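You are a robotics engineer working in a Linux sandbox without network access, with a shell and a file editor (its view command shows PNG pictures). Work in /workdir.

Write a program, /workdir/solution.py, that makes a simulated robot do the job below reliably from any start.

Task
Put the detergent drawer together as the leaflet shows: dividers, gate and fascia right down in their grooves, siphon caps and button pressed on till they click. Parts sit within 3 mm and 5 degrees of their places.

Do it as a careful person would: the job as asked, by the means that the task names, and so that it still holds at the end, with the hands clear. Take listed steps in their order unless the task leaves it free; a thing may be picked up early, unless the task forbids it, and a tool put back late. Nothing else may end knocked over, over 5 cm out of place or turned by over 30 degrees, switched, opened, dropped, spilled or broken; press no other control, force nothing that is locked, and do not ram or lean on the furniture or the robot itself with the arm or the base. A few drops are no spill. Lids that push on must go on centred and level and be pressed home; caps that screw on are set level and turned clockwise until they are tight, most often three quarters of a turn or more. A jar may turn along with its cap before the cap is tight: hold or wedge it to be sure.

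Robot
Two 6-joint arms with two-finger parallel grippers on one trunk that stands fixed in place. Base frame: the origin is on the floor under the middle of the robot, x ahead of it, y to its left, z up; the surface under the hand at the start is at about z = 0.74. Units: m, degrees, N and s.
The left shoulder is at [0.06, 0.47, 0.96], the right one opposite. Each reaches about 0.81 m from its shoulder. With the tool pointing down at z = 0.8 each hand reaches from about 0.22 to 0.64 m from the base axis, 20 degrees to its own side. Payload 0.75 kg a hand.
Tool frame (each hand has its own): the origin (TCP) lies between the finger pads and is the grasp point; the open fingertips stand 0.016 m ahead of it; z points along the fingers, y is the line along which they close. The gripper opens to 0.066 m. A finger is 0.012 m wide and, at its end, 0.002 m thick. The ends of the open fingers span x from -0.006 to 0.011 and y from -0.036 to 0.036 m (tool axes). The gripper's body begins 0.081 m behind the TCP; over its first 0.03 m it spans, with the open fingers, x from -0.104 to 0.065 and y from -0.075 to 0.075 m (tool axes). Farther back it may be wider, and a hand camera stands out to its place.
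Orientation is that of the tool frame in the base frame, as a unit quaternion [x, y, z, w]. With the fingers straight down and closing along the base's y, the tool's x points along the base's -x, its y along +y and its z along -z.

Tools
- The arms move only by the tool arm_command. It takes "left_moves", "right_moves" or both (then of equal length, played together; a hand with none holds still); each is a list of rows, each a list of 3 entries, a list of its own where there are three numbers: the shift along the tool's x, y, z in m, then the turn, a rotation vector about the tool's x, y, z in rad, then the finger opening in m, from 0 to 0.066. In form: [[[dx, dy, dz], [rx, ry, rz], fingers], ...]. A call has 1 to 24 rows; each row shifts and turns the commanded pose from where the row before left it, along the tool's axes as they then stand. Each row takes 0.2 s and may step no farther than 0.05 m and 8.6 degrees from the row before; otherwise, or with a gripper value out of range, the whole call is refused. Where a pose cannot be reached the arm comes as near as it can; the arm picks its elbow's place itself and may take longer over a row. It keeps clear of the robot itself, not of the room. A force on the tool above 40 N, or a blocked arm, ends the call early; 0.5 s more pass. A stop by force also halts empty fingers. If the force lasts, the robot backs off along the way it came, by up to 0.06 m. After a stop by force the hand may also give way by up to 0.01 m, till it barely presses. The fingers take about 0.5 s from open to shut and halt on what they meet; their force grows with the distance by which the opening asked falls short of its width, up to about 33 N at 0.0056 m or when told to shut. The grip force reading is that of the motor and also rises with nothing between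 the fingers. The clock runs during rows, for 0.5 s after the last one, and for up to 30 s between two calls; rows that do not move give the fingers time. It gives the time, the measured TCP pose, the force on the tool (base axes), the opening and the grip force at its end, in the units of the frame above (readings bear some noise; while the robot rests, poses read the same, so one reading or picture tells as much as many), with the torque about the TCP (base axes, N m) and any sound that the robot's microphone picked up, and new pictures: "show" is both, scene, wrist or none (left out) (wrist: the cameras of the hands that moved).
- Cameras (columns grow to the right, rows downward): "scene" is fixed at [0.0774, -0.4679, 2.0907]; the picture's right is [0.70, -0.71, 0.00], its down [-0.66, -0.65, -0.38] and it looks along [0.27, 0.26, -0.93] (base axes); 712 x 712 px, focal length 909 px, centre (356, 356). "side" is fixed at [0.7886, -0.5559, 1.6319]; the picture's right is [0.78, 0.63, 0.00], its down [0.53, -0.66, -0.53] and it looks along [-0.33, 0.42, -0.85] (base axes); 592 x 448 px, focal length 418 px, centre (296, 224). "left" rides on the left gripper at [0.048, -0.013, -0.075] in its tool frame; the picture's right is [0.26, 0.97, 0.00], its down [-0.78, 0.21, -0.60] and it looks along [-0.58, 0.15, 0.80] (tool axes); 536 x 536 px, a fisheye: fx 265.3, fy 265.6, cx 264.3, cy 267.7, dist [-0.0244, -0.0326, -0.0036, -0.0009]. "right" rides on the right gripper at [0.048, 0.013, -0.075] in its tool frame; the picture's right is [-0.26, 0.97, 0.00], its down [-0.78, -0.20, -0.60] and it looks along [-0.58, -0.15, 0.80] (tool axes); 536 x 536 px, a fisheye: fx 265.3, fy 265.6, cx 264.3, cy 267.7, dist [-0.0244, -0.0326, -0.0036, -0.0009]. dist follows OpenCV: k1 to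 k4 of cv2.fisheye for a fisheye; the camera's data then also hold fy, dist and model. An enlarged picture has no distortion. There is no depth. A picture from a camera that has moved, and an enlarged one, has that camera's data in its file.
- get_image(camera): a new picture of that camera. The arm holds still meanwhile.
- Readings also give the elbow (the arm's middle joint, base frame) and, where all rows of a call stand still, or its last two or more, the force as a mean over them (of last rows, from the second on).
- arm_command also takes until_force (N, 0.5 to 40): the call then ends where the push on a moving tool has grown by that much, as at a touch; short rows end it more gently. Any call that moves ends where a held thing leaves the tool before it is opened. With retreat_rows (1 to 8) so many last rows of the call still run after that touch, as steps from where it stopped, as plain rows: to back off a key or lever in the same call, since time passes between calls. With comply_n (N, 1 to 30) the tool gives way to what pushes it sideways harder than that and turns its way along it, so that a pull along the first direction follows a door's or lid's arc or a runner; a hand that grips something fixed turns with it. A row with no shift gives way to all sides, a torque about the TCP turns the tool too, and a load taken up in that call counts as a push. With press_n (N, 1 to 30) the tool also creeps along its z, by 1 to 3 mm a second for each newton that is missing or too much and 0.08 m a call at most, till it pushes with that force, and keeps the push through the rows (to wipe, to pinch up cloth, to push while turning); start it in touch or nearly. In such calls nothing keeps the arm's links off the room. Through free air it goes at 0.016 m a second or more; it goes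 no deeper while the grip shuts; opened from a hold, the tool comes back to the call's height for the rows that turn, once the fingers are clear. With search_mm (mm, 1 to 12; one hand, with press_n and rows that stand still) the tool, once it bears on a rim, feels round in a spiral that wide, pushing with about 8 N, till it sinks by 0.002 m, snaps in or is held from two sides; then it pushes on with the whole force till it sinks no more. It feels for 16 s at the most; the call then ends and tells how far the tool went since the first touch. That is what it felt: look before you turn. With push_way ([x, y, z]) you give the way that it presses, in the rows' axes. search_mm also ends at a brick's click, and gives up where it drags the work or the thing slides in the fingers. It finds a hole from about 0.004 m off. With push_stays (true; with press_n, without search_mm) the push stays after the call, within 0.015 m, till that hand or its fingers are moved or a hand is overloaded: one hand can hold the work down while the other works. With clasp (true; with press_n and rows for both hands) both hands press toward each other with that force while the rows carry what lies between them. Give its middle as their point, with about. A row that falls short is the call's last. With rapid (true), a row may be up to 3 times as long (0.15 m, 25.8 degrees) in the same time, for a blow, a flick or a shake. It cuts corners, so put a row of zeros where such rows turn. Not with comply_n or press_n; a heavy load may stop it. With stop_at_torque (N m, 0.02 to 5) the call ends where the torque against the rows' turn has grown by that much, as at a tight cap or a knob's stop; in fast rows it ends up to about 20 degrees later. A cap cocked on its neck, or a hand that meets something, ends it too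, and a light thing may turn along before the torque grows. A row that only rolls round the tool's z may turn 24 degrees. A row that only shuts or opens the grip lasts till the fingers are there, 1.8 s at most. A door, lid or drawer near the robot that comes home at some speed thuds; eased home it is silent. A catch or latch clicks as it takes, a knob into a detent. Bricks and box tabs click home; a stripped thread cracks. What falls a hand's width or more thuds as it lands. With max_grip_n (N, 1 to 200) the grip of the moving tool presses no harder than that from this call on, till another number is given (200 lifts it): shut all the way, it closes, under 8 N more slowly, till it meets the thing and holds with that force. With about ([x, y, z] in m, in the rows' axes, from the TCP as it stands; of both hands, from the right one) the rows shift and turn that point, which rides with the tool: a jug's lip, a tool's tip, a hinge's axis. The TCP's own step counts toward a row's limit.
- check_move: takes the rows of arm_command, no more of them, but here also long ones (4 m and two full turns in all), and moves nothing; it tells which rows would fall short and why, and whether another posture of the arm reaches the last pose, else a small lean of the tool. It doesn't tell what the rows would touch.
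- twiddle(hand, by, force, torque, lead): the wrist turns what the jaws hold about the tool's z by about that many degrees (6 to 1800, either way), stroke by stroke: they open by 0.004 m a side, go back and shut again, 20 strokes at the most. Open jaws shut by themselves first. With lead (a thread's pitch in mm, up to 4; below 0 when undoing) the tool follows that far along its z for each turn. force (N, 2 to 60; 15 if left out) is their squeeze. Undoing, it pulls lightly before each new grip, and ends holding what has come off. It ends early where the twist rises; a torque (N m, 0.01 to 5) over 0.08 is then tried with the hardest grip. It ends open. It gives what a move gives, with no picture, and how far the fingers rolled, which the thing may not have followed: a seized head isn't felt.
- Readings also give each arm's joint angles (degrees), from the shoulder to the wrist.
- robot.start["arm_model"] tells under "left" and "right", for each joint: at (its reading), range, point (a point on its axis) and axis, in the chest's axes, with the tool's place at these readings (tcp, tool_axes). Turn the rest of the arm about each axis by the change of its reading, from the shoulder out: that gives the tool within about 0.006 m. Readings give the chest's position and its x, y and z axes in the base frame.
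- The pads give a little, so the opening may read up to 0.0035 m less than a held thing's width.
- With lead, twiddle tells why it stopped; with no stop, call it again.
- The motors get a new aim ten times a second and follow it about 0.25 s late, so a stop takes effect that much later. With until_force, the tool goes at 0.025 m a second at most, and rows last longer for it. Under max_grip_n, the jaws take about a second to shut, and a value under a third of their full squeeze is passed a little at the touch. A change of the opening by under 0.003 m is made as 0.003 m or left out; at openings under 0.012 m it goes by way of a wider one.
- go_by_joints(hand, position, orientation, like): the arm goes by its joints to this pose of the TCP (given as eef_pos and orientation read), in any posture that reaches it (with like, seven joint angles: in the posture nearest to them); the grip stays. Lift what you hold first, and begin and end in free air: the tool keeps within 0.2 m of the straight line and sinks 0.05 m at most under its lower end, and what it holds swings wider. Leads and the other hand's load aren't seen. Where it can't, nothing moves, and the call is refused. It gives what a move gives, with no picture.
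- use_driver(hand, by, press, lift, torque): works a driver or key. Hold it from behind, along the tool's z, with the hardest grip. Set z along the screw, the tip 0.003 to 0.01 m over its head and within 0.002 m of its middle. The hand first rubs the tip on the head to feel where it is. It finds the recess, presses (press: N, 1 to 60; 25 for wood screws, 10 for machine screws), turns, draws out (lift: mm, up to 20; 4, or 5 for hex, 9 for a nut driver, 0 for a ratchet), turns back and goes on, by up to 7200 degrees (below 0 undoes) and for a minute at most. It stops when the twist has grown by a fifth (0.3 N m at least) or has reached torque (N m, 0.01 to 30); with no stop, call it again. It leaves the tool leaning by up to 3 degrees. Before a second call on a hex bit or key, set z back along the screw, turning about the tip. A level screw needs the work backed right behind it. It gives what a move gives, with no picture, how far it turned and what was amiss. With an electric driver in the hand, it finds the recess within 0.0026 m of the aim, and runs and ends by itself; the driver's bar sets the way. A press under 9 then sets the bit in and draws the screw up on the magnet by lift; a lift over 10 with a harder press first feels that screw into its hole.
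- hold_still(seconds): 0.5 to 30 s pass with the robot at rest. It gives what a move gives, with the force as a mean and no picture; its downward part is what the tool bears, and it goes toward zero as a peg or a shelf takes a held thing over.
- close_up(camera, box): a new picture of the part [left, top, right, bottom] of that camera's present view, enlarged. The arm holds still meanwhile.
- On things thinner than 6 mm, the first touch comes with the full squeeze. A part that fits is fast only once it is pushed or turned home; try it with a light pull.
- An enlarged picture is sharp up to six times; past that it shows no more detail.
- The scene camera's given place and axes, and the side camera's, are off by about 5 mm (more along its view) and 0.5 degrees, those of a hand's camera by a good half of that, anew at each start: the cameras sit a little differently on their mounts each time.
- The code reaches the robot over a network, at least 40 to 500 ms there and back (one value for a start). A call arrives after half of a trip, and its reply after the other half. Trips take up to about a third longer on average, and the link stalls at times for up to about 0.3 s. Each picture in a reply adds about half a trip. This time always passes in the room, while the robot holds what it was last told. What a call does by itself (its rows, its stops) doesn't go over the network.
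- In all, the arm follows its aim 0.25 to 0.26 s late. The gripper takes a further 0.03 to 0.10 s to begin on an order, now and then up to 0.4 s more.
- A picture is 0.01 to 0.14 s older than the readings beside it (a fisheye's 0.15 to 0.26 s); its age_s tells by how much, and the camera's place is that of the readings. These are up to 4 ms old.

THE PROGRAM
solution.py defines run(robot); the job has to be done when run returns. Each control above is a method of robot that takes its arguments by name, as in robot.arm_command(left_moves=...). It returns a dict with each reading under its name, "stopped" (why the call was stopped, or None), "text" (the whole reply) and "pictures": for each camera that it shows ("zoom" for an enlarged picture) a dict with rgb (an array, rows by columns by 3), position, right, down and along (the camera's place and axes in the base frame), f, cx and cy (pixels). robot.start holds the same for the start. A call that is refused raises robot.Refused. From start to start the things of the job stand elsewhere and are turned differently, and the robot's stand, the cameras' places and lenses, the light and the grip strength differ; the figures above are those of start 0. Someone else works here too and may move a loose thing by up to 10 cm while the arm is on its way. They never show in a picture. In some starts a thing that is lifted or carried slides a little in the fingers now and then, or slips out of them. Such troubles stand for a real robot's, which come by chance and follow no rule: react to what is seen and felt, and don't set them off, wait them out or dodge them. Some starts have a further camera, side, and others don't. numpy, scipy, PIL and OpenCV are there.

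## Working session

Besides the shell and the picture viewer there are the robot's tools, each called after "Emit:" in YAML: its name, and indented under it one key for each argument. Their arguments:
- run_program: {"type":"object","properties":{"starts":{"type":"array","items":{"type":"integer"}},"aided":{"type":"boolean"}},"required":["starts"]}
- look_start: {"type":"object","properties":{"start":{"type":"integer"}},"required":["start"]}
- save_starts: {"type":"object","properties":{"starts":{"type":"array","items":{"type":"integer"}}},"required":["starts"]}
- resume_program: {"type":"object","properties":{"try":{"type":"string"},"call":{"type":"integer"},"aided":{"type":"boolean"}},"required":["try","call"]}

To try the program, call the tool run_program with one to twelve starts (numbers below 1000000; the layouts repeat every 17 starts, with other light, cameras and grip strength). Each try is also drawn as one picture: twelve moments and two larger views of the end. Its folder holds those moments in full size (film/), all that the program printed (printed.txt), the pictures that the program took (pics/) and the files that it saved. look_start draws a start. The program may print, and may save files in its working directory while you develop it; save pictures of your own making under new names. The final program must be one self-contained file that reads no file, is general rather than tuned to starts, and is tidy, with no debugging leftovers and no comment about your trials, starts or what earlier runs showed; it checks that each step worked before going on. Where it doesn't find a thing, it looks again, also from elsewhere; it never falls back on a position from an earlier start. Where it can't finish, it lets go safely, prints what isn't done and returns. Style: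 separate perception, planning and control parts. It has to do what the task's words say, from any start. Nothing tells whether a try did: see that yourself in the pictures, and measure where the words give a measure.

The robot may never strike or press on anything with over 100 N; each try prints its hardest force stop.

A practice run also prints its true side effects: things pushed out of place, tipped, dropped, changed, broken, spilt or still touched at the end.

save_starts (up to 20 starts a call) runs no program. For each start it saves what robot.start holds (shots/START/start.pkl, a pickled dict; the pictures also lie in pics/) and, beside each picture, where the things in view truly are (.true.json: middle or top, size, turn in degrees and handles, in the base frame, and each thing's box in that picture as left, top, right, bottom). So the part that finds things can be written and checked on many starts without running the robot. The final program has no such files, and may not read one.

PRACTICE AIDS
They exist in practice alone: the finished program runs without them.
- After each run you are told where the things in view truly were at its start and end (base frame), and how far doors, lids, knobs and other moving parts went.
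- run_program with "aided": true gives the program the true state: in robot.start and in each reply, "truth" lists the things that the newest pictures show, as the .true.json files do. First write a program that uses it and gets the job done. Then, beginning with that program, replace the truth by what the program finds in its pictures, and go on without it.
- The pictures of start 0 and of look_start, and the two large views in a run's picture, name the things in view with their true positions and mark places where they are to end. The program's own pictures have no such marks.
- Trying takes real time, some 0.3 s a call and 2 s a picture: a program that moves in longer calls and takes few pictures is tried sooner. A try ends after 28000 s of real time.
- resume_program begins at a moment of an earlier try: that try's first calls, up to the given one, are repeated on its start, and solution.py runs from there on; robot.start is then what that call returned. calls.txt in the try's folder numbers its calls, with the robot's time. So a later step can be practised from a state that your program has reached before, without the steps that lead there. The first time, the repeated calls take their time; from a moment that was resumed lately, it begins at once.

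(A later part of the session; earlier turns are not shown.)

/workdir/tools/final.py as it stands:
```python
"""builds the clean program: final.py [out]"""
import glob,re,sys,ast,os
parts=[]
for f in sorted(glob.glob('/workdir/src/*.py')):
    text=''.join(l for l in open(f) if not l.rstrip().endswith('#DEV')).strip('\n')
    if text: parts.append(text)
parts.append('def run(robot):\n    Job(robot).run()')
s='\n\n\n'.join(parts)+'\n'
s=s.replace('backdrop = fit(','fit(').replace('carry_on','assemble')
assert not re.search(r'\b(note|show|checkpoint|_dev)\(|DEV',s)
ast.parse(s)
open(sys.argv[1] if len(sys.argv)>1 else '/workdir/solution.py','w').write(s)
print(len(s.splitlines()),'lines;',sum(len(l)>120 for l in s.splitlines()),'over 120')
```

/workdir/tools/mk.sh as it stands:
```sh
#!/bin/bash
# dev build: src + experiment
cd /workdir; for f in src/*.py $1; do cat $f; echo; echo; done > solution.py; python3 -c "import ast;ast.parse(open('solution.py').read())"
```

```bash
cd /workdir; cat src/70_job.py
```

```text
# ======================================================================================
# Control: the job
# ======================================================================================

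class Job:
    def __init__(self, robot):
        self.robot, self.world = robot, World(robot)
        self.arms = [Arm(robot, "left"), Arm(robot, "right")]
        self.arms[0].partner, self.arms[1].partner = self.arms[::-1]
        self.steps, self.upset = leaflet_steps(), False

    # ---- getting about ----

    def go(self, arm, goal):
        """Takes one tool to a pose, with the other one out of the way."""
        if goal is not arm.rest:
            self.park(arm.partner)
        relief, arm.bound_for = Relief(self.world.obstacles()), goal
        goal = shifted(goal, Z * np.clip(relief.rise(goal[None], arm.opening, 4)[0] + 0.006, 0, 0.1))
        arm.trim = np.zeros(6)
        arm.follow(plan_way(arm, goal, relief), exact=False)

    def park(self, arm):
        if gap(arm.tool(), arm.rest)[0] > 0.04:
            self.go(arm, arm.rest)

    def find_mount(self, arm):
        views, widths = [], []
        for opening in (0.02, 0.045):
            arm.grip(opening)
            views.append(arm.camera.view(apply(arm.tool(), box((-0.02, 0.02), (-0.035, 0.035), (0, 0.02))), arm.width))
            widths.append(arm.width)
        arm.camera.find_mount(views, widths)

    def see(self, arm, points, thing, **options):
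        """Looks, and makes sure that a thing is there."""
        clear = 0.18 if thing.name == "button" else 0.28
        views = self.world.look(arm, points, **options)
        if thing.score < clear and "sought" not in options:
            views = self.world.look(arm, points, sought=thing, **options)
        if thing.score < clear:
            raise Trouble("the %s is not where it was" % thing.name)
        return views

    def post_watcher(self, holder):
        """Brings the free hand to where it sees the held part from the side; tells whether it got there."""
        watcher, drawer = holder.partner, self.world.drawer
        way = not watcher.holds and plan_side_view(watcher, holder, Relief(self.world.obstacles()))
        if not way:
            return False
        watcher.opening = WIDEST
        try:
            watcher.follow(way)
        except Trouble:
            note("watcher stopped")  #DEV
            self.free_hand(watcher)
            return False
        self.world.look(watcher, drawer.corners())
        return drawer.score > 0.35

    # ---- taking and letting go ----

    def inspect(self, plan):
        """Has a close look at what is to be taken."""
        arm, thing = plan.arm, plan.thing
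        arm.grip(WIDEST)
        self.go(arm, shifted(thing.pose() @ plan.grip, 0.07 * Z))
        region = cube(apply(thing.pose(), plan.grip[:3, 3]), 0.07)
        if thing.name in ("cap", "button"):
            self.world.look(arm, region, sought=thing)
            region = cube(thing.middle(), 0.035)
        self.see(arm, region, thing, sought=thing, doubted=True)
        if thing.name == "cap" and thing.lies():
            self.see_ends(arm, thing)
        thing.square_up()

    def see_ends(self, arm, cap):
        """Looks at a lying cap from beyond either end till it is clear which one is open."""
        for tool in plan_end_views(arm, cap):
            if cap.certainty < 0.7:
                self.go(arm, tool)
                self.world.look(arm, cube(cap.middle(), 0.06), cap.corners(), sought=cap, doubted=True)

    def take(self, plan):
        """Shuts the fingers on a thing, unless a last look shows that it lies otherwise; tells whether it did."""
        arm, thing, world = plan.arm, plan.thing, self.world
        note("take", thing.name, arm.side, round(plan.quality, 2), "lean", lean(thing.pose() @ plan.grip).round(), plan.grip[:3, 3] / MM, plan.width, plan.room)  #DEV

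        def grip(height=0.0):
            return shifted(thing.pose() @ plan.grip, height * Z)

        def lies_otherwise(**options):
            expected = grip()
            self.see(arm, cube(apply(grip(), FINGERTIP), 0.035), thing, **options)
            return not close_to(expected, grip(), 0.02, 15)

        if not close_to(arm.tool(), grip(0.07), 0.015, 5):
            self.go(arm, grip(0.07))
        arm.grip(plan.width + plan.room)
        arm.line(grip(0.028))
        doubted = thing.score < 0.45 or thing.name in ("button", "fascia")
        if lies_otherwise(sought=thing, doubted=doubted) or Relief(world.obstacles()).hand_rise(grip()[None], 0) > 0:
            note("lies otherwise")  #DEV
            arm.lift(0.045)
            return False
        clear = max(thing.corners()[:, 2].max() - apply(grip(), FINGERTIP)[2], 0.004) + 0.004
        arm.aim(grip(min(clear, 0.018)), -Z, FINGERTIP, 0.8)
        if lies_otherwise():
            note("lies otherwise")  #DEV
            arm.lift(0.06)
            return False
        if not self.lower_fingers(arm, grip(), afloat=thing.name in ("cap", "button")):
            raise Trouble("the fingers do not get to the %s" % thing.name)
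        arm.grip(0)
        note("gripped", difference(arm.tool() @ pose(FINGERTIP), grip() @ pose(FINGERTIP))[:3] / MM, arm.width)  #DEV
        if not arm.has(plan.width):
            arm.grip(plan.width + plan.room)
            raise Trouble("the fingers missed the %s" % thing.name)
        thing.grip, thing.may_seat, thing.astray = plan.grip, plan.seats, False
        arm.holds, arm.held_width = thing, plan.width
        thing.as_gripped = thing.between_pads(inverse(arm.tool()) @ thing.pose())
        thing.attach(arm.frame, thing.as_gripped)
        return True

    @staticmethod
    def lower_fingers(arm, goal, afloat):
        """Brings the open fingers down to a pose, or onto the floor just above it; tells whether they got there.

        Afloat, they keep off the floor: a finger that rubs on a board as it shuts drags that along.
        """
        trim, height, short, unloaded = arm.trim, afloat * MM, 0.0, arm.force()[2]
        for tries in range(8):
            miss = arm.aim(shifted(goal, height * Z), -Z, FINGERTIP, 0.6)
            blocked = norm(miss) > 0.005 and norm(arm.force()) > 18
            rubs = afloat and arm.force()[2] > unloaded + 2.5 and height < 0.0028
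            if blocked or not rubs and np.abs(miss @ goal[:3, :3]).max() < (1.1 + tries / 6) * MM:
                break
            if rubs or short > 0.0015 and -miss[2] > 0.75 * short:
                arm.trim, height, short = trim, height - min(miss[2], 0) + 0.0006 * rubs, 0.0
                note("floor", height / MM)  #DEV
                if height > 0.0045:
                    return False
            else:
                short = -miss[2]
        return norm(miss) < 0.004

    def pick_up(self, plan):
        arm, thing = plan.arm, plan.thing
        if not self.take(plan):
            return False
        if not self.draw_out(arm, 0.04):
            self.let_go(arm)
            raise Trouble("the %s sticks in its holder" % thing.name)
        self.world.look(arm, cube(thing.middle(), 0.06), thing.corners(), sought=thing, aloft=True)
        if not arm.has(plan.width):
            raise Trouble("the %s slipped from the fingers" % thing.name)
        return True

    def let_go(self, arm, parent=None):
        """Opens the fingers and lifts them off; what they held is then fixed to the parent frame."""
        thing = arm.holds
        T = thing.pose() if parent is None else inverse(parent.world()) @ thing.pose()
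        thing.attach(parent, T)
        thing.grip, arm.holds = None, None
        arm.grip(arm.held_width + ROOM_TO_LEAVE)
        arm.lift(0.035)

    def draw_out(self, arm, least=0.0):
        """Lifts the held part out of what it is in, lowering both if that comes along; tells whether it is free."""
        start, holder = arm.tool(), self.world.holder_of(arm.holds)
        depth = max(holder.corners()[:, 2].max() - arm.holds.corners()[:, 2].min(), 0) if holder else 0
        heights = [depth + 0.008] * bool(depth > 0.004) + [max(depth + 0.02, least)]

        def free_at(height):
            arm.line(shifted(start, height * Z), 0.03, exact=False)
            return not holder or not self.world.hangs(holder, arm.view(holder.corners()), start, arm.tool())

        for tries in range(3):
            if all(map(free_at, heights)):
                return True
            arm.line(start, 0.02)
        return False

    # ---- the three kinds of move ----

    def slide(self, plan):
        """Slides the drawer along the table."""
        arm, drawer = plan.arm, plan.thing
        note("slide to", plan.goal[:2, 3], heading(plan.goal[:3, 0]), len(plan.way))  #DEV
        if not self.take(plan):
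            return
        start = drawer.pose()
        tools = [shifted(T, 0.0015 * Z) @ inverse(drawer.frame.T) for T in [start] + plan.way[1:]]
        arm.follow([arm.calibration.joints_for(between(a, b, share))
                    for a, b in zip(tools, tools[1:]) for share in (1 / 3, 2 / 3, 1)])
        self.let_go(arm)
        drawer.frame.T = flat_pose(*drawer.pose()[:2, 3], TABLE, heading(drawer.pose()[:3, 0]))
        arm.grip(WIDEST)
        self.see(arm, drawer.corners(), drawer, sought=drawer)
        note("slid to", drawer.pose()[:2, 3], heading(drawer.pose()[:3, 0]))  #DEV

    def set_down(self, plan):
        """Puts the held part on the table, to take it anew."""
        arm, thing, world = plan.arm, plan.thing, self.world
        note("set down at", plan.goal[:3, 3], plan.goal[2, :3])  #DEV

        def tool(height):
            return shifted(plan.goal, height * Z) @ inverse(thing.frame.T)

        self.go(arm, tool(0.03))
        world.look(arm, cube(thing.middle() - 0.03 * Z, 0.1), thing.corners(), sought=thing, aloft=True)
        if gap(arm.tool(), tool(0.03))[1] > 60:
            raise Trouble("the %s is the other way round" % thing.name)
        arm.aim(tool(0.006), -Z, FINGERTIP, 0.9)
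        arm.aim(tool(-0.001), -Z, FINGERTIP, 0.0, back=0.009)
        self.let_go(arm)
        levelled = turned(thing.pose(), level(thing.pose()), thing.middle())
        thing.frame.T = come_to_rest(thing.kind, levelled, slabs(world.things))
        arm.grip(WIDEST)
        self.see(arm, cube(thing.middle(), 0.1), thing, sought=thing, doubted=True)
        thing.square_up()

    def insert(self, step, plan):
        """Starts the held part in its guide, slides it down as far as the fingers have room, and lets go."""
        arm, thing, drawer = plan.arm, plan.thing, self.world.drawer
        entry = Entry(step, plan, drawer)

        def look(**options):
            views = self.see(arm, entry.region(), drawer, detail=entry.detail(), **options)
            if watched and entry.depth() < 0.01:
                self.world.watch(arm.partner, thing, views[-1])
            note("rel", (entry.feet_from(entry.goal) - step.entry * Z).ravel() / MM, round(entry.off_line(), 1))  #DEV
            if not arm.has(arm.held_width):
                raise Trouble("the %s slipped from the fingers" % thing.name)

        step.goal = entry.goal
        for each in self.arms:
            each.heard_click = False
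        self.go(arm, entry.tool_aloft())
        checkpoint(self, "hover", plan=plan)  #DEV
        watched = False
        for attempt in range(8):
            if attempt < 2 and step.tries and not watched:
                watched = self.post_watcher(arm)
            step.tries += 1
            look(sought=drawer, aloft=not watched)
            thing.may_seat &= gap(thing.frame.T, thing.as_gripped)[1] < 25
            if not thing.may_seat:
                raise Trouble("the %s is not the right way round in the fingers" % thing.name)
            note("try", step.tries, entry.approach.low / MM, watched)  #DEV
            self.line_up(arm, entry, look)
            if self.enter(arm, entry, look) and self.descend(arm, entry, look) or not self.draw_out(arm):
                break
            entry.vary()
            arm.line(entry.tool_aloft(), exact=False)
        else:
            thing.may_seat = not step.clicks
            raise Trouble("the %s does not enter its guide" % step.name)
        self.let_go(arm, drawer.frame)
        thing.frame.T, thing.seated, step.thing = step.goal, True, thing
        self.park(arm.partner)
        checkpoint(self, "released", plan=plan)  #DEV

    @staticmethod
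    def line_up(arm, entry, look):
        """Comes at the guide anew till the part stands just before it, and in line with it."""
        pivot = apply(entry.thing.frame.T, entry.feet.mean(0))
        arm.aim(entry.tool_before(0.009), entry.way(), pivot, 0.9)
        look()
        for tries in range(14):
            arm.aim(entry.tool_before(0.003 / -entry.approach.way[2]), entry.way(), pivot, 0.45)
            if entry.off_line() < 1 + tries / 14:
                look()
                if entry.off_line() < 1.15 + tries / 14:
                    return

    @staticmethod
    def enter(arm, entry, look):
        """Goes on into the mouth of the guide; tells whether the part is in it."""
        arm.advance(entry.way() * (entry.feet_from(entry.mouth)[0, 2] + entry.approach.depth) / -entry.approach.way[2])
        look(sought=entry.drawer)
        for least in (-0.001, 0.0025, 0.0035):
            if entry.depth() < 0.0015 and entry.depths().max() > least and not entry.tips_over():
                arm.advance(-0.003 * Z)
                look()
        return entry.depth() > 0.0015 and entry.in_guide() and not entry.hangs()

    def descend(self, arm, entry, look):
        """Slides the part down as far as the fingers have room; tells whether it may be let go."""
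        step, around = entry.step, Relief(self.world.obstacles())
        tool = entry.tool_for(entry.goal)
        rise = max(around.rise(tool[None], arm.held_width + room, 2)[0] for room in (0, ROOM_TO_LEAVE))
        rise = np.clip(rise, step.rests_at + 0.0005, step.release)
        note("down", rise)  #DEV
        if step.clicks:
            arm.advance(Z * min(rise + entry.depth() - step.entry, 0))
            return True
        arm.line(entry.tool_for(shifted(entry.goal, rise * Z)), 0.02)
        look(sought=entry.drawer)
        return entry.depth() > min(0.012, 0.3 * step.entry) and entry.in_guide()

    # ---- making sure ----

    def off_seat(self, arm, thing, seat):
        """Looks at a part in the drawer; tells how far it is from its seat: sideways and at its highest corner."""
        drawer, thing.frame.T = self.world.drawer, seat
        self.see(arm, cube(thing.middle(), 0.06), drawer, sought=drawer, checked=thing)
        moves = apply(thing.frame.T, thing.kind.corners) - apply(seat, thing.kind.corners)
        note("off seat", thing.name, round(thing.score, 2), moves.mean(0) / MM, moves[:, 2].max() / MM)  #DEV
        return norm(moves.mean(0)[:2]), moves[:, 2].max()

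    def clicked(self):
        return any(arm.heard_click for arm in self.arms)

    def press(self, step):
        """Pushes a part down with the shut fingertips, harder till it is home; tells the arm, and whether it is."""
        world, thing = self.world, step.thing

        def top():
            return apply(thing.pose(), thing.kind.top)

        def over(height):
            return shifted(tool, top() + height * Z - apply(tool, FINGERTIP))

        arm, tool = plan_press(self.arms, thing, Relief(world.obstacles()))
        self.go(arm, over(0.035))
        arm.grip(0)
        self.off_seat(arm, thing, step.goal)
        arm.aim(over(0.012), -Z, FINGERTIP, 0.8)
        self.see(arm, cube(top(), 0.05), world.drawer)
        for tries in range(6):
            arm.aim(over(0.004), -Z, FINGERTIP, 0.6)
            if norm((apply(arm.tool(), FINGERTIP) - top())[:2]) < (1.3 + tries / 3) * MM:
                break
        before = apply(arm.tool(), FINGERTIP)  #DEV
        for force in (9, 16, 23, 30) if step.clicks else (6, 12, 18):
            arm.press(force, 2)
            proud = (apply(arm.tool(), FINGERTIP) - apply(world.drawer.pose() @ step.goal, thing.kind.top))[2]
            note("pressed", force, lean(tool).round(), (apply(arm.tool(), FINGERTIP) - before) / MM, arm.force(), "proud", round(proud / MM, 1))  #DEV
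            home = self.clicked() if step.clicks else proud < 0.004
            if home:
                break
        arm.advance(0.05 * Z, 0.05)
        arm.anchor()
        arm.line(over(0.035), exact=False)
        return arm, home

    def secure(self, arm, step):
        """Checks the part that was put in, and presses it home if it needs that.

        Seen from above, a plate's height is known only roughly; in doubt it is pressed and felt.
        """
        felt_home = False
        for tries in range(3):
            if tries or not arm:
                arm, felt_home = self.press(step)
            aside, above = self.off_seat(arm, step.thing, step.goal)
            looks_home = step.thing.score > 0.2 and aside < 0.002 and above < max(0.002, 0.16 * step.entry * felt_home)
            if self.clicked() if step.clicks else looks_home:
                step.thing.frame.T, step.done = step.goal, True
                return
        raise Trouble("the %s is not right down" % step.name)

    def look_in_seat(self, step):
        """A part that was lost over its guide may have dropped into it."""
        world, thing = self.world, Thing(step.name, step.goal)
        thing.attach(world.drawer.frame, step.goal)
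        thing.seated = True
        others = [t for t in world.things
                  if t.seated or t.name != step.name or norm((t.middle() - thing.middle())[:2]) > 0.03]
        arm, tool = plan_press(self.arms, thing, Relief(world.obstacles()))
        arm.grip(WIDEST)
        self.go(arm, shifted(tool, 0.04 * Z))
        before, world.things = world.things, others + [thing]
        try:
            if self.off_seat(arm, thing, step.goal)[0] < 0.002 and thing.score > 0.35:
                step.thing = thing
        finally:
            if not step.thing:
                world.things = before
        step.goal = step.thing and step.goal

    # ---- the whole ----

    def do(self, step):
        """Gets a step's part into the drawer, sliding that or setting the part down on the way if need be."""
        done = []
        while len(done) < 10:
            what, plan = plan_next(self.world, self.arms, self.steps, step, done)
            done.append(what)
            if what == "slide":
                self.inspect(plan)
                self.slide(plan)
                continue
            if not plan.arm.holds:
                self.inspect(plan)
                aim = step if what == "seat" else None
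                plan = plan_again(self.world, plan, aim)
                plan = plan and self.pick_up(plan) and plan_again(self.world, plan, aim)
            if plan and what != "seat":
                self.set_down(plan)
            elif plan:
                self.insert(step, plan)
                self.secure(plan.arm, step)
                checkpoint(self, "done " + step.name)  #DEV
                return
        raise Trouble("the %s does not get to its place" % step.name)

    def make_sure_of(self, name):
        """Sees to it that a loose part of this name is known; looks again, more closely and from elsewhere."""
        world, parts = self.world, [step.name for step in self.steps]

        if not world.loose(name):
            self.start_afresh(zoom=5)
        for arm, tool in plan_search(world, self.arms) if not world.loose(name) else ():
            arm.grip(WIDEST)
            self.go(arm, tool)
            world.search_from(arm, parts)
            if world.loose(name):
                break
        if not world.loose(name):
            raise Trouble("the %s is nowhere to be seen" % name)

    def prepare(self):
        for arm in self.arms:
            arm.anchor()
            self.find_mount(arm)
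            self.park(arm)
        self.world.survey([step.name for step in self.steps])

    def free_hand(self, arm):
        """After a mishap: lifts a hand clear; it keeps a part that it still holds."""
        if not arm.anchored:
            arm.anchor()
        thing = arm.holds
        if thing and (thing.name == "drawer" or not arm.has(arm.held_width)
                      or self.world.holder_of(thing) and not self.draw_out(arm)):
            self.let_go(arm)
        elif not thing and arm.width > arm.opening + 0.0007:
            arm.grip(arm.width + ROOM_TO_LEAVE)
        if apply(arm.tool(), FINGERTIP)[2] < TABLE + 0.12:
            arm.lift(0.06, 0.04)
        self.park(arm)

    def start_afresh(self, zoom=3):
        for arm in sorted(self.arms, key=lambda arm: -arm.tool()[2, 3]):
            self.free_hand(arm)
        self.world.survey([step.name for step in self.steps], zoom)

    def put_away(self):
        """Sets down whatever part is in a hand."""
        for arm in self.arms:
            if arm.holds:
                plan = plan_putting_away(self.world, arm)
                self.set_down(plan)

    def persist(self, action, tries):
        """Tries an action till it goes through, starting afresh after each mishap; tells whether it did."""
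        for attempt in range(tries):
            try:
                if self.upset:
                    self.start_afresh(zoom=3 + attempt // 2 % 2)
                self.upset = False
                action()
                return True
            except Exception as trouble:
                if not isinstance(trouble, Trouble): note(__import__("traceback").format_exc())  #DEV
                note("TROUBLE", trouble)  #DEV
                print(trouble)
                self.upset = True
                for arm in self.arms:
                    arm.snags += [arm.bound_for] * (arm.bound_for is not arm.rest)
                    arm.bound_for = arm.rest
                checkpoint(self, "trouble")  #DEV
        return False

    def carry_out(self, step):
        if step.goal is not None and not step.thing and not any(arm.holds for arm in self.arms):
            self.look_in_seat(step)
        if step.thing:
            plan = step.name == "fascia" and plan_freeing(self.world, self.arms, step)
            if plan:
                self.inspect(plan)
                self.slide(plan)
            self.secure(None, step)
        else:
            self.make_sure_of(step.name)
            self.do(step)

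    def run(self):
        self.persist(self.prepare, 3)
        checkpoint(self, "surveyed")  #DEV
        self.carry_on()

    def carry_on(self):
        for step in self.steps:
            if not step.done and not self.persist(lambda: self.carry_out(step), 9):
                break
        self.persist(self.put_away, 3)
        self.persist(self.start_afresh, 2)
        missing = [step.name for step in self.steps if not step.done]
        print("Not done: " + ", ".join(missing) if missing else "The drawer is put together.")
```

```bash
cd /workdir; cat src/55_stations.py
```

```text
MODEL_PLACE = flat_pose(0.4, 0, TABLE, 0)
POOR = -7.5


def flat_poses(xs, ys, yaws):
    """A grid of poses on the table."""
    poses = np.tile(np.array([flat_pose(0, 0, TABLE, yaw) for yaw in yaws]), (len(xs), len(ys), 1, 1, 1))
    poses[..., 0, 3], poses[..., 1, 3] = xs[:, None, None], ys[:, None]
    return poses


def footprint(corners):
    """Points, a centimetre apart, over the rectangle that these corners cover."""
    low, high = corners.min(0), corners.max(0)
    xs, ys = (np.linspace(a, b, int((b - a) / 0.01) + 2) for a, b in zip(low[:2], high[:2]))
    return np.array(box(xs, ys, (0,)))


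def placed(poses, points):
    return np.swapaxes(poses[..., :3, :3] @ points.T + poses[..., :3, 3:], -1, -2)


def as_far_as(steps, step):
    """The relief of the drawer, at a model place, with all that the leaflet puts in before this step."""
    parts = [Thing(s.name, MODEL_PLACE @ s.seat) for s in steps[:steps.index(step)]]
    return Relief([Thing("drawer", MODEL_PLACE)] + parts)


def step_quality(step, choices, relief, arms, stations):
    """How well a step can be done with the drawer at each of these stations."""
    best = np.full(len(stations), -np.inf)
    for choice in choices:
        quality = choice.quality + choice.leaving(MODEL_PLACE @ step.seat, relief, step.release)[0]
        quality = (quality + sight_quality(choice.arm, step.name, choice.grips)).ravel()
        rows = np.argsort(-quality)[:80]
        rows = rows[quality[rows] > -np.inf]
        if len(rows):
            tools = stations[:, None] @ choice.tools(step.seat).reshape(-1, 4, 4)[rows]
            best = np.maximum(best, (quality[rows] + reach_quality(choice.arm, tools)).max(1))
    if step.clicks:
        tops = placed(stations, apply(step.seat, KINDS[step.name].top[None]))[:, 0]
        best += np.max([pressing_tools(arm, tops, (0, 180))[1].max(1) for arm in arms], 0)
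    return best


class Stations:
    """Places to which the drawer can be slid, on a grid through the place where it stands."""

    CELL, TURN = 0.015, 10

    def __init__(self, world):
        drawer = world.drawer
        (x, y), yaw = drawer.pose()[:2, 3], heading(drawer.pose()[:3, 0])
        steps = [np.arange(min(round((low - at) / self.CELL), -1), max(round((high - at) / self.CELL), 1) + 1)
                 for at, low, high in ((x, 0.29, 0.56), (y, -0.22, 0.16))]
        steps.append(np.arange(-180, 180, self.TURN) // self.TURN)
        self.here = tuple(-axis[0] for axis in steps)
        self.axes = x + steps[0] * self.CELL, y + steps[1] * self.CELL, yaw + steps[2] * self.TURN
        self.poses = flat_poses(*self.axes)
        self.world = world
        self.relief = Relief(world.obstacles(but=world.with_parts(drawer)))
        outline = footprint(drawer.kind.corners)
        self.outline = outline[(np.abs(outline) > np.abs(outline).max(0) - 0.002)[:, :2].any(1)]
        self.crowding = self._crowding(self.poses, self.outline)

    def _crowding(self, poses, outline):
        """From 0 with room all round, over 1 close to something, to 100 in its way or off the table."""
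        points = placed(poses, outline)
        low, near, wide = (self.relief.under(points, margin).max(-1) - TABLE for margin in (2, 9, 25))
        inside = (points[..., 0] - self.world.edge[0] - self.world.edge[1] * points[..., 1]).min(-1)
        return 100.0 * ((low > 0.002) | (inside < 0.005)) + (near > 0.002) + 2 * (wide > 0.03) + (inside < 0.03)

    def qualities(self, step, choices, relief, arms):
        """How well a step can be done at every third station."""
        chosen = (self.crowding < 100) & (np.indices(self.crowding.shape).sum(0) % 3 == sum(self.here) % 3)
        chosen[self.here] = True
        quality = np.full(chosen.shape, -np.inf)
        quality[chosen] = step_quality(step, choices, relief, arms, self.poses[chosen])
        for part in self.world.loose(step.name):
            if not part.held:
                local = placed(np.linalg.inv(self.poses[chosen]), apply(part.pose(), part.kind.skin[::8]))
                distance = norm(np.maximum(np.abs(local[..., :2]) - self.outline[:, :2].max(0), 0), axis=-1).min(1)
                quality[chosen] -= 5 * (1 - ramp(distance, 0.01, 0.055)) ** 2
        if step.name == "fascia":
            quality[chosen] += self.room_for_fascia(step, self.poses[chosen])
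        return quality

    def room_for_fascia(self, step, poses):
        """From 0 where the fascia, which juts out and reaches down to the table, has room, to -inf where not."""
        crowding = self._crowding(poses, footprint(apply(step.seat, KINDS[step.name].corners)))
        return np.where(crowding < 100, -2 * crowding, -np.inf)

    def _brushing(self, poses):
        """What it costs to pass close by something, most of all by a loose part, which may roll away or topple."""
        points, parts = placed(poses, self.outline), Relief([part for part in self.world.loose() if not part.held])
        return sum(cost * (relief.under(points, margin).max(-1) > TABLE + 0.002)
                   for relief, margin, cost in ((self.relief, 9, 12), (parts, 20, 40), (parts, 10, 120)))

    def _tolls(self, choices):
        """For the best grips on the drawer: what it costs to be at each station with it."""
        ranked = sorted(((quality, choice, k) for choice in choices for k, quality in enumerate(choice.quality)),
                        key=lambda grip: -grip[0])[:60]
        near = ndimage.binary_dilation(self.crowding < 100) | (np.abs(
            np.moveaxis(np.indices(self.crowding.shape), 0, -1) - self.here).max(-1) < 3)
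        tolls = np.full((len(ranked),) + near.shape, np.inf, np.float32)
        passing = 1 + 2 * self.crowding[near] + self._brushing(self.poses[near])
        for toll, (_, choice, k) in zip(tolls, ranked):
            tools = self.poses[near] @ choice.grips.poses[k]
            toll[near] = passing - reach_quality(choice.arm, tools)
        return ranked, tolls / 100

    def plan_slide(self, choices, qualities):
        """A grip on the drawer, and its way to where the first of the steps can be done and all suit best; or None."""
        if not choices:
            return None
        overall = 0.3 * self.crowding
        for rank, quality in enumerate(q for q in qualities if q.max() > -np.inf):
            weight, most = (0.85 ** (rank - 1), 5) if rank else (2, 10)
            overall = overall + weight * np.clip(quality.max() - quality, 0.7, most)
        possible = qualities[0] > -np.inf
        ranked, tolls = self._tolls(choices)
        costs = np.full(tolls.shape, np.inf, np.float32)
        costs[(slice(None),) + self.here] = [-0.5 * quality for quality, _, _ in ranked]
        neighbours = ndimage.generate_binary_structure(3, 1)[None]
        for _ in range(40):
            costs = np.minimum(costs, ndimage.minimum_filter(costs, footprint=neighbours, mode="nearest") + tolls)
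        cells = np.moveaxis(np.indices(possible.shape), 0, -1)
        ideal = cells.reshape(-1, 3)[np.argmin(np.where(possible, overall, np.inf))]
        total = costs + np.where(possible, overall, 1000 + self.crowding + np.abs(cells - ideal).sum(-1))
        grip, *cell = np.unravel_index(total.argmin(), total.shape)
        way = [tuple(cell)]
        while way[-1] != self.here:
            around = [tuple(np.clip(np.add(way[-1], move), 0, np.array(possible.shape) - 1))
                      for move in box(*[(-1, 0, 1)] * 3)]
            way.append(min(around, key=lambda cell: costs[grip][cell]))
        if len(way) == 1:
            return None
        marks = np.array([[axis[k] for axis, k in zip(self.axes, cell)] for cell in way[::-1]])
        marks[1:-1] = (marks[:-2] + 2 * marks[1:-1] + marks[2:]) / 4
        plan = Plan(-total.min(), ranked[grip][1], ranked[grip][2], self.poses[tuple(cell)])
        plan.way, plan.cell = [flat_pose(x, y, TABLE, yaw) for x, y, yaw in marks], tuple(cell)
        return plan


def free_spots(world, relief, kind, rest):
    """Poses in which a thing rests so on a level spot, and how much room there is around each."""
    spots = flat_poses(np.arange(0.27, 0.6, 0.025), np.arange(-0.5, 0.5, 0.025), np.arange(0, 360, 22.5))
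    spots, T = spots.reshape(-1, 4, 4), kind.resting(rest, 0, 0, 0)
    points = placed(spots, footprint(apply(T, kind.corners)))
    floor = ground(slabs(world.things), spots[:, :3, 3])
    flat = (relief.under(points, 10).max(1) < floor + 0.002) & (relief.under(points, 1).min(1) > floor - 0.002)
    inside = (points[..., 0] - world.edge[0] - world.edge[1] * points[..., 1]).min(1)
    flat &= inside > 0.04
    goals = spots[flat] @ T
    goals[:, 2, 3] += floor[flat] - TABLE
    quality = -sum(ramp(relief.under(points[flat], margin).max(1) - floor[flat], 0.003, 0.04)
                   for margin in (20, 35, 55))
    for part in set(world.loose()) & set(relief.bodies):
        quality -= 2 * (1 - ramp(norm(points[flat] - part.middle(), axis=-1).min(1) - part.kind.radius, 0.03, 0.08))
    for offset in 0.025 * np.array([X, -X, Y, -Y]):
        quality -= 2 * (relief.under(goals[:, :3, 3] + goals[:, :3, :3] @ kind.centre + offset, 1) < floor[flat] - 0.002)
    quality -= 2 * (1 - ramp(norm(points[flat] - world.drawer.middle(), axis=-1).min(1), 0.135, 0.17))
    quality -= 2 * ramp(np.abs(goals[:, 1, 3]), 0.3, 0.5) + 2 * (1 - ramp(inside[flat], 0.04, 0.11))
    rows = np.argsort(-quality + 0.3 * np.random.default_rng(0).random(len(quality)))[:1200]
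    return goals[rows], quality[rows]


def over_drawer(world, tools):
    """From 0 to 1: how far a leaning hand hangs into the circle in which the drawer turns."""
    hands = tools[..., :3, 3] - 0.11 * tools[..., :3, 2]
    return ramp(lean(tools), 15, 35) * (1 - ramp(norm((hands - world.drawer.middle())[..., :2], axis=-1), 0.17, 0.27))


def plan_setting_down(arms, step, choices, step_relief, world):
    """A way to put a part down so that it can be taken to its seat from there, or at least be stood up; or None."""
    kind, grips = KINDS[step.name], GRIPS[step.name]
    thing = max(choices, key=lambda choice: choice.quality.max()).thing
    choices = [choice for choice in choices if choice.thing is thing]
    others = world.obstacles(but=[thing])
    relief = Relief(others)
    onward = leaving_quality(MODEL_PLACE @ step.seat @ grips.poses, grips.widths, step_relief, step.release)[0]
    onward = np.tile(onward.reshape(kind.turns, -1).max(0), kind.turns) + sight_quality(arms[0], step.name, grips)
    in_stages = thing.sprawls() and len(kind.steady) == len(kind.rests)
    if in_stages:
        onward = np.maximum(onward, leaving_quality(MODEL_PLACE @ grips.poses, grips.widths, Relief([]), 0.002)[0] - 6)
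    offers = []
    for rest in kind.steady:
        T = kind.resting(rest, 0, 0, 0)
        goals, quality = free_spots(world, relief, kind, rest)
        alone = Relief([Thing(step.name, MODEL_PLACE @ T)])
        again = taking_quality(MODEL_PLACE @ T @ grips.poses, grips, Relief([]), alone) + onward
        rows = np.argsort(-again)[:60]
        tools = goals[:, None] @ grips.poses[rows]
        hemmed = relief.overlap(tools.reshape(-1, 4, 4), HAND_CORNERS, 14).reshape(tools.shape[:2]) > -0.003
        again = again[rows] - 2 * over_drawer(world, tools) - 5 * hemmed
        quality += np.max([(again + reach_quality(arm, tools)).max(1) for arm in arms], 0)
        now = thing.pose()
        quality -= 3 * (norm(goals[:, :3, 3] - now[:3, 3], axis=1) < 0.06) * (goals[:, :3, 2] @ now[:3, 2] > 0.8)
        there = np.full(len(goals), -np.inf)
        for choice in choices:
            first = (choice.quality + choice.leaving(MODEL_PLACE @ T, Relief([]), 0.002)[0]).ravel()
            rows = np.argsort(-first)[:60]
            tools = goals[:, None] @ choice.tools(np.eye(4)).reshape(-1, 4, 4)[rows]
            there = np.maximum(there, (first[rows] + reach_quality(choice.arm, tools)).max(1))
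        offers += [offer for offer in zip(quality + there, goals) if offer[0] > -np.inf]
    for _, goal in sorted(offers, key=lambda offer: -offer[0])[:40]:
        plan = plan_move(choices, goal, relief, 0.002, by_sight=False)
        if plan:
            there = Thing(step.name, plan.goal)
            for choice in choices_for(arms, [there], others + [there]):
                seated = choice.leaving(MODEL_PLACE @ step.seat, step_relief, step.release)[0][:, choice.grips.seats]
                stood_up = choice.leaving(MODEL_PLACE, Relief([]), 0.002)[0]
                if np.isfinite(seated).any() or in_stages and there.lies() and np.isfinite(stood_up).any():
                    return plan
    return None


def plan_putting_aside(world, arms, steps, part):
    """A way to put down elsewhere a part whose turn has not yet come; or None."""
    step = next(step for step in steps if step.name == part.name and not step.done)
    choices = choices_for(arms, [part], world.obstacles())
    return plan_setting_down(arms, step, choices, as_far_as(steps, step), world) if choices else None


def plan_clearing(world, arms, steps, step):
    """A way to put aside another part that keeps the gripper from this step's part; or None."""
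    def ease(but):
        bodies = world.obstacles(but + world.with_parts(world.drawer))
        return max((choice.quality.max() for choice in choices_for(arms, wanted, bodies)), default=-100)

    wanted = world.loose(step.name)
    near = [part for part in world.loose() if part not in wanted and not part.held
            and any(norm(part.middle() - thing.middle()) < part.kind.radius + thing.kind.radius + 0.08
                    for thing in wanted)]
    for part in sorted(near, key=lambda part: -ease([part])):
        if ease([part]) > ease([]) + 1 or ease(near) > ease([]) + 50:
            plan = plan_putting_aside(world, arms, steps, part)
            if plan:
                return plan
    return None


def plan_seating(world, arms, step, station):
    """The best way to take a step's part to its seat, were the drawer at this station; or None."""
    drawer = world.drawer
    here, drawer.frame.T = drawer.frame.T, station
    try:
        choices = choices_for(arms, world.loose(step.name), world.obstacles())
        return plan_move(choices, station @ step.seat, Relief(world.obstacles()), step.release)
    finally:
        drawer.frame.T = here


def plan_sliding(world, arms, step, stations, qualities):
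    """A way to slide the drawer to a station that keeps its promise when all around it is counted in; or None."""
    choices = choices_for(arms, [world.drawer], world.obstacles())
    quality, cells = qualities[0], np.indices(qualities[0].shape)
    for _ in range(12):
        slide = stations.plan_slide(choices, qualities)
        if not slide or quality[slide.cell] == -np.inf:
            return slide
        there = plan_seating(world, arms, step, slide.goal)
        worth = there.quality if there else -np.inf
        note("  station", slide.goal[:2, 3], round(heading(slide.goal[:3, 0])), quality[slide.cell].round(1), round(worth, 1))  #DEV
        if worth > quality[slide.cell] - 2:
            return slide
        near = (np.abs(np.moveaxis(cells, 0, -1) - slide.cell) <= (3, 3, 2)).all(-1)
        near[stations.here] = False
        quality[near] = np.minimum(quality[near], worth)
        if not quality[stations.here] < quality.max() - 2.5:
            break
    return None


def plan_next(world, arms, steps, step, done_before):
    """What to do next for a step, and the plan for it.

    That is to "seat" or "set down" its part, to "slide" the drawer, or to "clear" or "save" another part.
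    """
    def want(step):
        anywhere = world.obstacles(but=world.with_parts(world.drawer))
        return step, choices_for(arms, world.loose(step.name), anywhere), as_far_as(steps, step), arms

    if step.name != "cap" and done_before.count("save") < 3 and not any(arm.holds for arm in arms):
        for cap in world.loose("cap"):
            detour = at_brink(cap, Relief(world.boards)) and plan_putting_aside(world, arms, steps, cap)
            if detour:
                return "save", detour
    choices, step_relief = choices_for(arms, world.loose(step.name), world.obstacles()), as_far_as(steps, step)
    plan, stations = plan_seating(world, arms, step, world.drawer.pose()), Stations(world)
    quality = stations.qualities(*want(step))
    if step.name == "fascia" and done_before.count("slide") < 4:
        plan = plan if stations.room_for_fascia(step, world.drawer.pose()[None]) > -np.inf else None
    if not plan:
        quality[stations.here] = -np.inf
    if any(choice.thing.astray for choice in choices):
        detour = None if plan else plan_setting_down(arms, step, choices, step_relief, world)
        if plan or detour:
            return ("seat", plan) if plan else ("set down", detour)
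    note("next", step.name, plan and round(plan.quality, 1), quality[stations.here].round(1), "best", quality.max().round(1))  #DEV
    if quality.max() < POOR and "clear" not in done_before:
        detour = plan_clearing(world, arms, steps, step)
        if detour:
            return "clear", detour
    if quality.max() < POOR and choices and "set down" not in done_before:
        detour = plan_setting_down(arms, step, choices, step_relief, world)
        if detour and detour.quality > quality.max() + 1.5:
            return "set down", detour
    if quality[stations.here] < quality.max() - 2.5 and not (plan and "slide" in done_before):
        qualities = [quality] + [stations.qualities(*want(later)) for later in steps[steps.index(step) + 1:]]
        slide = plan_sliding(world, arms, step, stations, qualities)
        if slide:
            return "slide", slide
    if plan:
        return "seat", plan
    detour = choices and plan_setting_down(arms, step, choices, step_relief, world)
    if not detour and choices and choices[0].thing.held:
        detour = plan_putting_away(world, choices[0].arm)
    detour = detour or plan_clearing(world, arms, steps, step)
    if not detour:
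        raise Trouble("there is no way to get the %s to its place" % step.name)
    return "set down", detour


def plan_freeing(world, arms, step):
    """A way to slide the drawer off whatever may be under its fascia; or None."""
    stations = Stations(world)
    room = stations.room_for_fascia(step, stations.poses) - np.where(stations.crowding < 100, 0, np.inf)
    if room[stations.here] > min(room.max(), 0) - 1:
        return None
    room[stations.here] = -np.inf
    return stations.plan_slide(choices_for(arms, [world.drawer], world.obstacles()), [room])


def plan_again(world, plan, step):
    """The plan brought up to date with what was seen since; None if it has lost much of its worth."""
    relief = Relief(world.obstacles(but=[plan.thing]))
    choices = choices_for([plan.arm], [plan.thing], world.obstacles())
    if step:
        fresh = plan_move(choices, world.drawer.pose() @ step.seat, relief, step.release)
    else:
        fresh = plan_move(choices, plan.goal, relief, 0.002, by_sight=False)
    return fresh if fresh and fresh.quality > plan.quality - 3 else None


def plan_putting_away(world, arm):
    """The best free spot on which to put what an arm holds; askew if it has turned too far between the pads."""
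    kind, relief = arm.holds.kind, Relief(world.obstacles())
    choices, closing = choices_for([arm], [arm.holds], []), arm.holds.frame.T[1, :3]
    offers = []
    for tilt, rest in itertools.product(range(-180, 180, 15), kind.rests):
        R = rest @ rot(closing, tilt)
        tool = pose(rotation=R) @ inverse(arm.holds.frame.T)
        offers += [(abs(tilt) + lean(tool) / 2, R)] * int(level_enough(tool, 50))
    for limit, (_, R) in itertools.product((0.002, 0.02), sorted(offers, key=lambda offer: offer[0])):
        goals, quality = free_spots(world, relief, kind, R)
        quality += reach_quality(arm, goals @ inverse(arm.holds.frame.T))
        for row in np.argsort(-quality)[:20]:
            plan = plan_move(choices, goals[row], relief, limit, by_sight=False)
            if plan:
                return plan
    raise Trouble("there is no room to lay down the %s" % arm.holds.name)


def plan_end_views(arm, cap):
    """Tool poses, the best first, from which the hand's camera faces an end of a lying cap."""
    axis, start = cap.pose()[:3, 2], arm.tool()
    eye = arm.camera.frame.world()[:3, 3] - cap.middle()
    offers = []
    for offset in (0.08, -0.08, 0.11, -0.11, 0.14, -0.14):
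        shift = (offset * unit(axis * (1, 1, 0)) - eye) * (1, 1, 0)
        sight = eye + shift - np.sign(offset) * 0.02 * axis
        facing, ahead = np.sign(offset) * unit(sight) @ axis, -unit(sight) @ arm.camera.frame.world()[:3, 2]
        tool = shifted(start, shift)
        quality = min(facing, 0.55) + 0.3 * min(ahead, 0.8) - norm(shift) / 3 + 0.04 * reach_quality(arm, tool[None])[0]
        if facing > 0.4 and quality > -np.inf and trunk_clearance(arm, tool[None])[0] > 0.025:
            offers.append((quality, tool))
    return [tool for _, tool in sorted(offers, key=lambda offer: -offer[0])]


def apart(tools, other):
    """For each tool pose, how far its hand stays from the other arm."""
    elbow, wrist = other.kinematics.links(other.q)[1][2:4]
    points = np.vstack([apply(other.tool(), HAND_POINTS[::3]), np.linspace(elbow, wrist, 12)])
    return cKDTree(points).query(placed(tools, HAND_CORNERS))[0].min(-1)


def plan_side_view(watcher, holder, relief):
    """A way for the free hand to where its camera sees the part in the other one from the side; or None."""
    def axes(ahead, up):
        return np.c_[unit(np.cross(np.cross(ahead, up), ahead)), unit(np.cross(ahead, up)), ahead]

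    thing, hand = holder.holds, Body(hand_shapes(holder.width), holder.frame)
    camera, points = watcher.camera.nominal, apply(thing.pose(), thing.kind.skin[:40])
    gaze = axes(unit(unit(FINGERTIP - camera[:3, 3]) + 0.6 * Z), X)
    offers = []
    for yaw, dip, distance in itertools.product(range(0, 360, 15), (20, 28, 36, 44), (0.2, 0.25, 0.3, 0.36)):
        sight = rot(Z, yaw) @ rot(Y, dip) @ X
        eye = thing.middle() - distance * sight
        turns = np.array([rot(sight, roll) @ axes(sight, Z) @ gaze.T for roll in (0, -30, 30, -60, 60)])
        tools = np.array([pose(eye - R @ camera[:3, 3], R) for R in turns])
        quality = reach_quality(watcher, tools) + (lean(tools) / 52) ** 2 - np.array([0, 0.05, 0.05, 0.2, 0.2])
        if quality.max() > -np.inf:
            hidden = cast([hand, *relief.bodies], eye, unit(points - eye))[0] < norm(points - eye, axis=1)
            quality += 3 * abs(sight @ holder.tool()[:3, 1]) - dip / 30 - 6 * distance - 6 * hidden.mean()
            offers += [offer for offer in zip(quality, tools) if offer[0] > -np.inf]
    for _, tool in sorted(offers, key=lambda offer: -offer[0]):
        if relief.rise(tool[None], WIDEST, 14)[0] < -0.02 and apart(tool[None], holder)[0] > 0.12:
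            way = plan_way(watcher, tool, relief)
            passed = np.array([watcher.calibration.true_pose(q) for q in way])
            if watcher.can_follow(way) and apart(passed, holder).min() > 0.1:
                return way
    return None


def plan_search(world, arms):
    """Arms and tool poses from which a hand's camera looks down on the boards and on the table between them."""
    spots = [board.middle() for board in world.boards]
    spots += [np.array([x, y, TABLE]) for x in (0.3, 0.5) for y in (-0.4, -0.2, 0, 0.2, 0.4)]
    turns = np.array([pose(rotation=rot(Z, yaw) @ DOWN @ rot(Y, tilt))
                      for yaw in range(0, 360, 30) for tilt in (0, 15)])
    for spot in spots:
        offers = []
        for arm in arms:
            tools = turns.copy()
            tools[:, :3, 3] = spot - turns[:, :3, :3] @ apply(arm.camera.nominal, (0, -0.05, 0.25))
            offers += [(quality, arm, tool) for quality, tool in zip(reach_quality(arm, tools), tools)
                       if quality > -np.inf and not arm.holds]
        if offers:
            yield max(offers, key=lambda offer: offer[0])[1:]


class Entry:
    """A held part's way into its guide; poses and shifts of the part are in the drawer's frame."""

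    HEDGES = ((0, 0), (0, 0), (-2.5, 0), (2.5, 0), (0, 1.8), (0, -1.8), (-4.5, 0), (4.5, 0))

    def __init__(self, step, plan, drawer):
        self.step, self.arm, self.thing, self.drawer = step, plan.arm, plan.thing, drawer
        self.goal = inverse(drawer.pose()) @ plan.goal
        self.sight = (self.goal @ inverse(self.thing.frame.T) @ self.arm.camera.frame.T)[:3, 3] - self.goal[:3, 3]
        self.vary()

    def vary(self):
        """Chooses the step's next try: each approach in turn, with the aim moved along or across the line of sight."""
        approaches = sorted(self.step.approaches, key=lambda approach: -approach.low @ self.sight)
        tries = list(itertools.product(self.HEDGES, approaches))
        (along, across), self.approach = tries[self.step.tries % len(tries)]
        self.feet = np.array([self.approach.low, -self.approach.low]) @ self.goal[:3, :3]
        x, y = unit(self.sight[:2])
        shift = self.approach.play * (along * x - across * y, along * y + across * x)
        self.mouth = self.approach.start(shifted(self.goal, np.r_[shift, self.step.entry]))

    def way(self):
        return self.drawer.pose()[:3, :3] @ self.approach.way

    def tool_for(self, T):
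        return self.drawer.pose() @ T @ inverse(self.thing.frame.T)

    def tool_before(self, distance):
        return self.tool_for(shifted(self.mouth, -distance * self.approach.way))

    def tool_aloft(self):
        return shifted(self.tool_before(0.009), 0.024 * Z)

    def feet_from(self, T):
        return apply(inverse(self.drawer.pose()) @ self.thing.pose(), self.feet) - apply(T, self.feet)

    def off_line(self):
        """How far the feet, going on as they are, would miss their marks, in shares of the play."""
        misses, way = self.feet_from(self.mouth), self.approach.way
        return np.abs((misses - misses[:, 2:] / way[2] * way)[:, :2] / self.approach.play).max()

    def depths(self):
        return self.step.entry - self.feet_from(self.goal)[:, 2]

    def depth(self):
        return self.depths().min()

    def tips_over(self):
        """Whether the high corner hangs while the low one goes on, so that the part turns between the pads."""
        leeway = 0.0012 + np.radians(0.8) * 2 * norm(self.approach.low)
        return np.subtract(*self.depths()) > np.ptp(apply(self.mouth, self.feet)[:, 2]) + leeway

    def hangs(self):
        """Whether a tilted part's low corner has stayed on top of its guide."""
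        return bool(self.approach.tilt) and self.depths()[0] < 0.66 * self.approach.depth

    def in_guide(self):
        return np.abs(self.feet_from(self.goal)[:, :2]).max() < (0.007 if self.step.clicks else 0.0035)

    def region(self):
        guide = apply(self.drawer.pose() @ self.goal, self.thing.kind.corners)
        return np.vstack([self.thing.corners(), guide, cube(guide.mean(0), 0.04)])

    def detail(self):
        """What to enlarge besides: a small part, or the end of the fascia that enters first."""
        foot = apply(self.drawer.pose() @ self.mouth, self.feet[0])
        if self.step.clicks:
            return np.vstack([self.thing.corners(), cube(foot, 0.006)])
        if self.step.name == "fascia":
            return cube(foot + 0.02 * Z, 0.025)
```

```bash
cd /workdir; grep -n "certainty" src/*.py; cat exp/e21.py
```

```text
src/35_calibration.py:55:    def uncertainty(self):
src/35_calibration.py:61:        A, prior = self._basis(self.q), self.uncertainty()
src/45_survey.py:11:        self.seated, self.may_seat, self.astray, self.certainty, self.score = False, True, False, 0.0, 0.0
src/45_survey.py:66:        self.certainty += evidence
src/45_survey.py:67:        if self.certainty < 0:
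src/45_survey.py:68:            self.frame.T, self.certainty = self.frame.T @ reversal, -self.certainty
src/45_survey.py:425:    poses = [T] if thing.certainty > 0.01 and not thing.sprawls() else [T, turned(T, rot(Z, 180), pivot)]
src/45_survey.py:465:        ratio = evenness(view, T, height) if weight > 0.5 * cap.certainty and outlined > 0.3 else None
src/45_survey.py:468:            note("cap end", height, round(ratio, 2), round(facing, 2), round(outlined, 2), round(weight, 2), round(cap.certainty + evidence, 2))  #DEV
src/45_survey.py:484:        note("faces", scores, round(evidence, 2), round(fascia.certainty, 2))  #DEV
src/45_survey.py:485:        fascia.weigh_reversal(min(evidence, 0.25 - fascia.certainty), BACK_TO_FRONT)
src/60_arm.py:34:        doubt = self.calibration.uncertainty()
src/70_job.py:80:            if cap.certainty < 0.7:
def run(robot):
    robot=Log(robot);J=Job(robot);J.run()
```

```bash
cd /workdir; tools/mk.sh exp/e21.py; python3 tools/final.py /tmp/final_test.py
```

```text
3390 lines; 1 over 120
```

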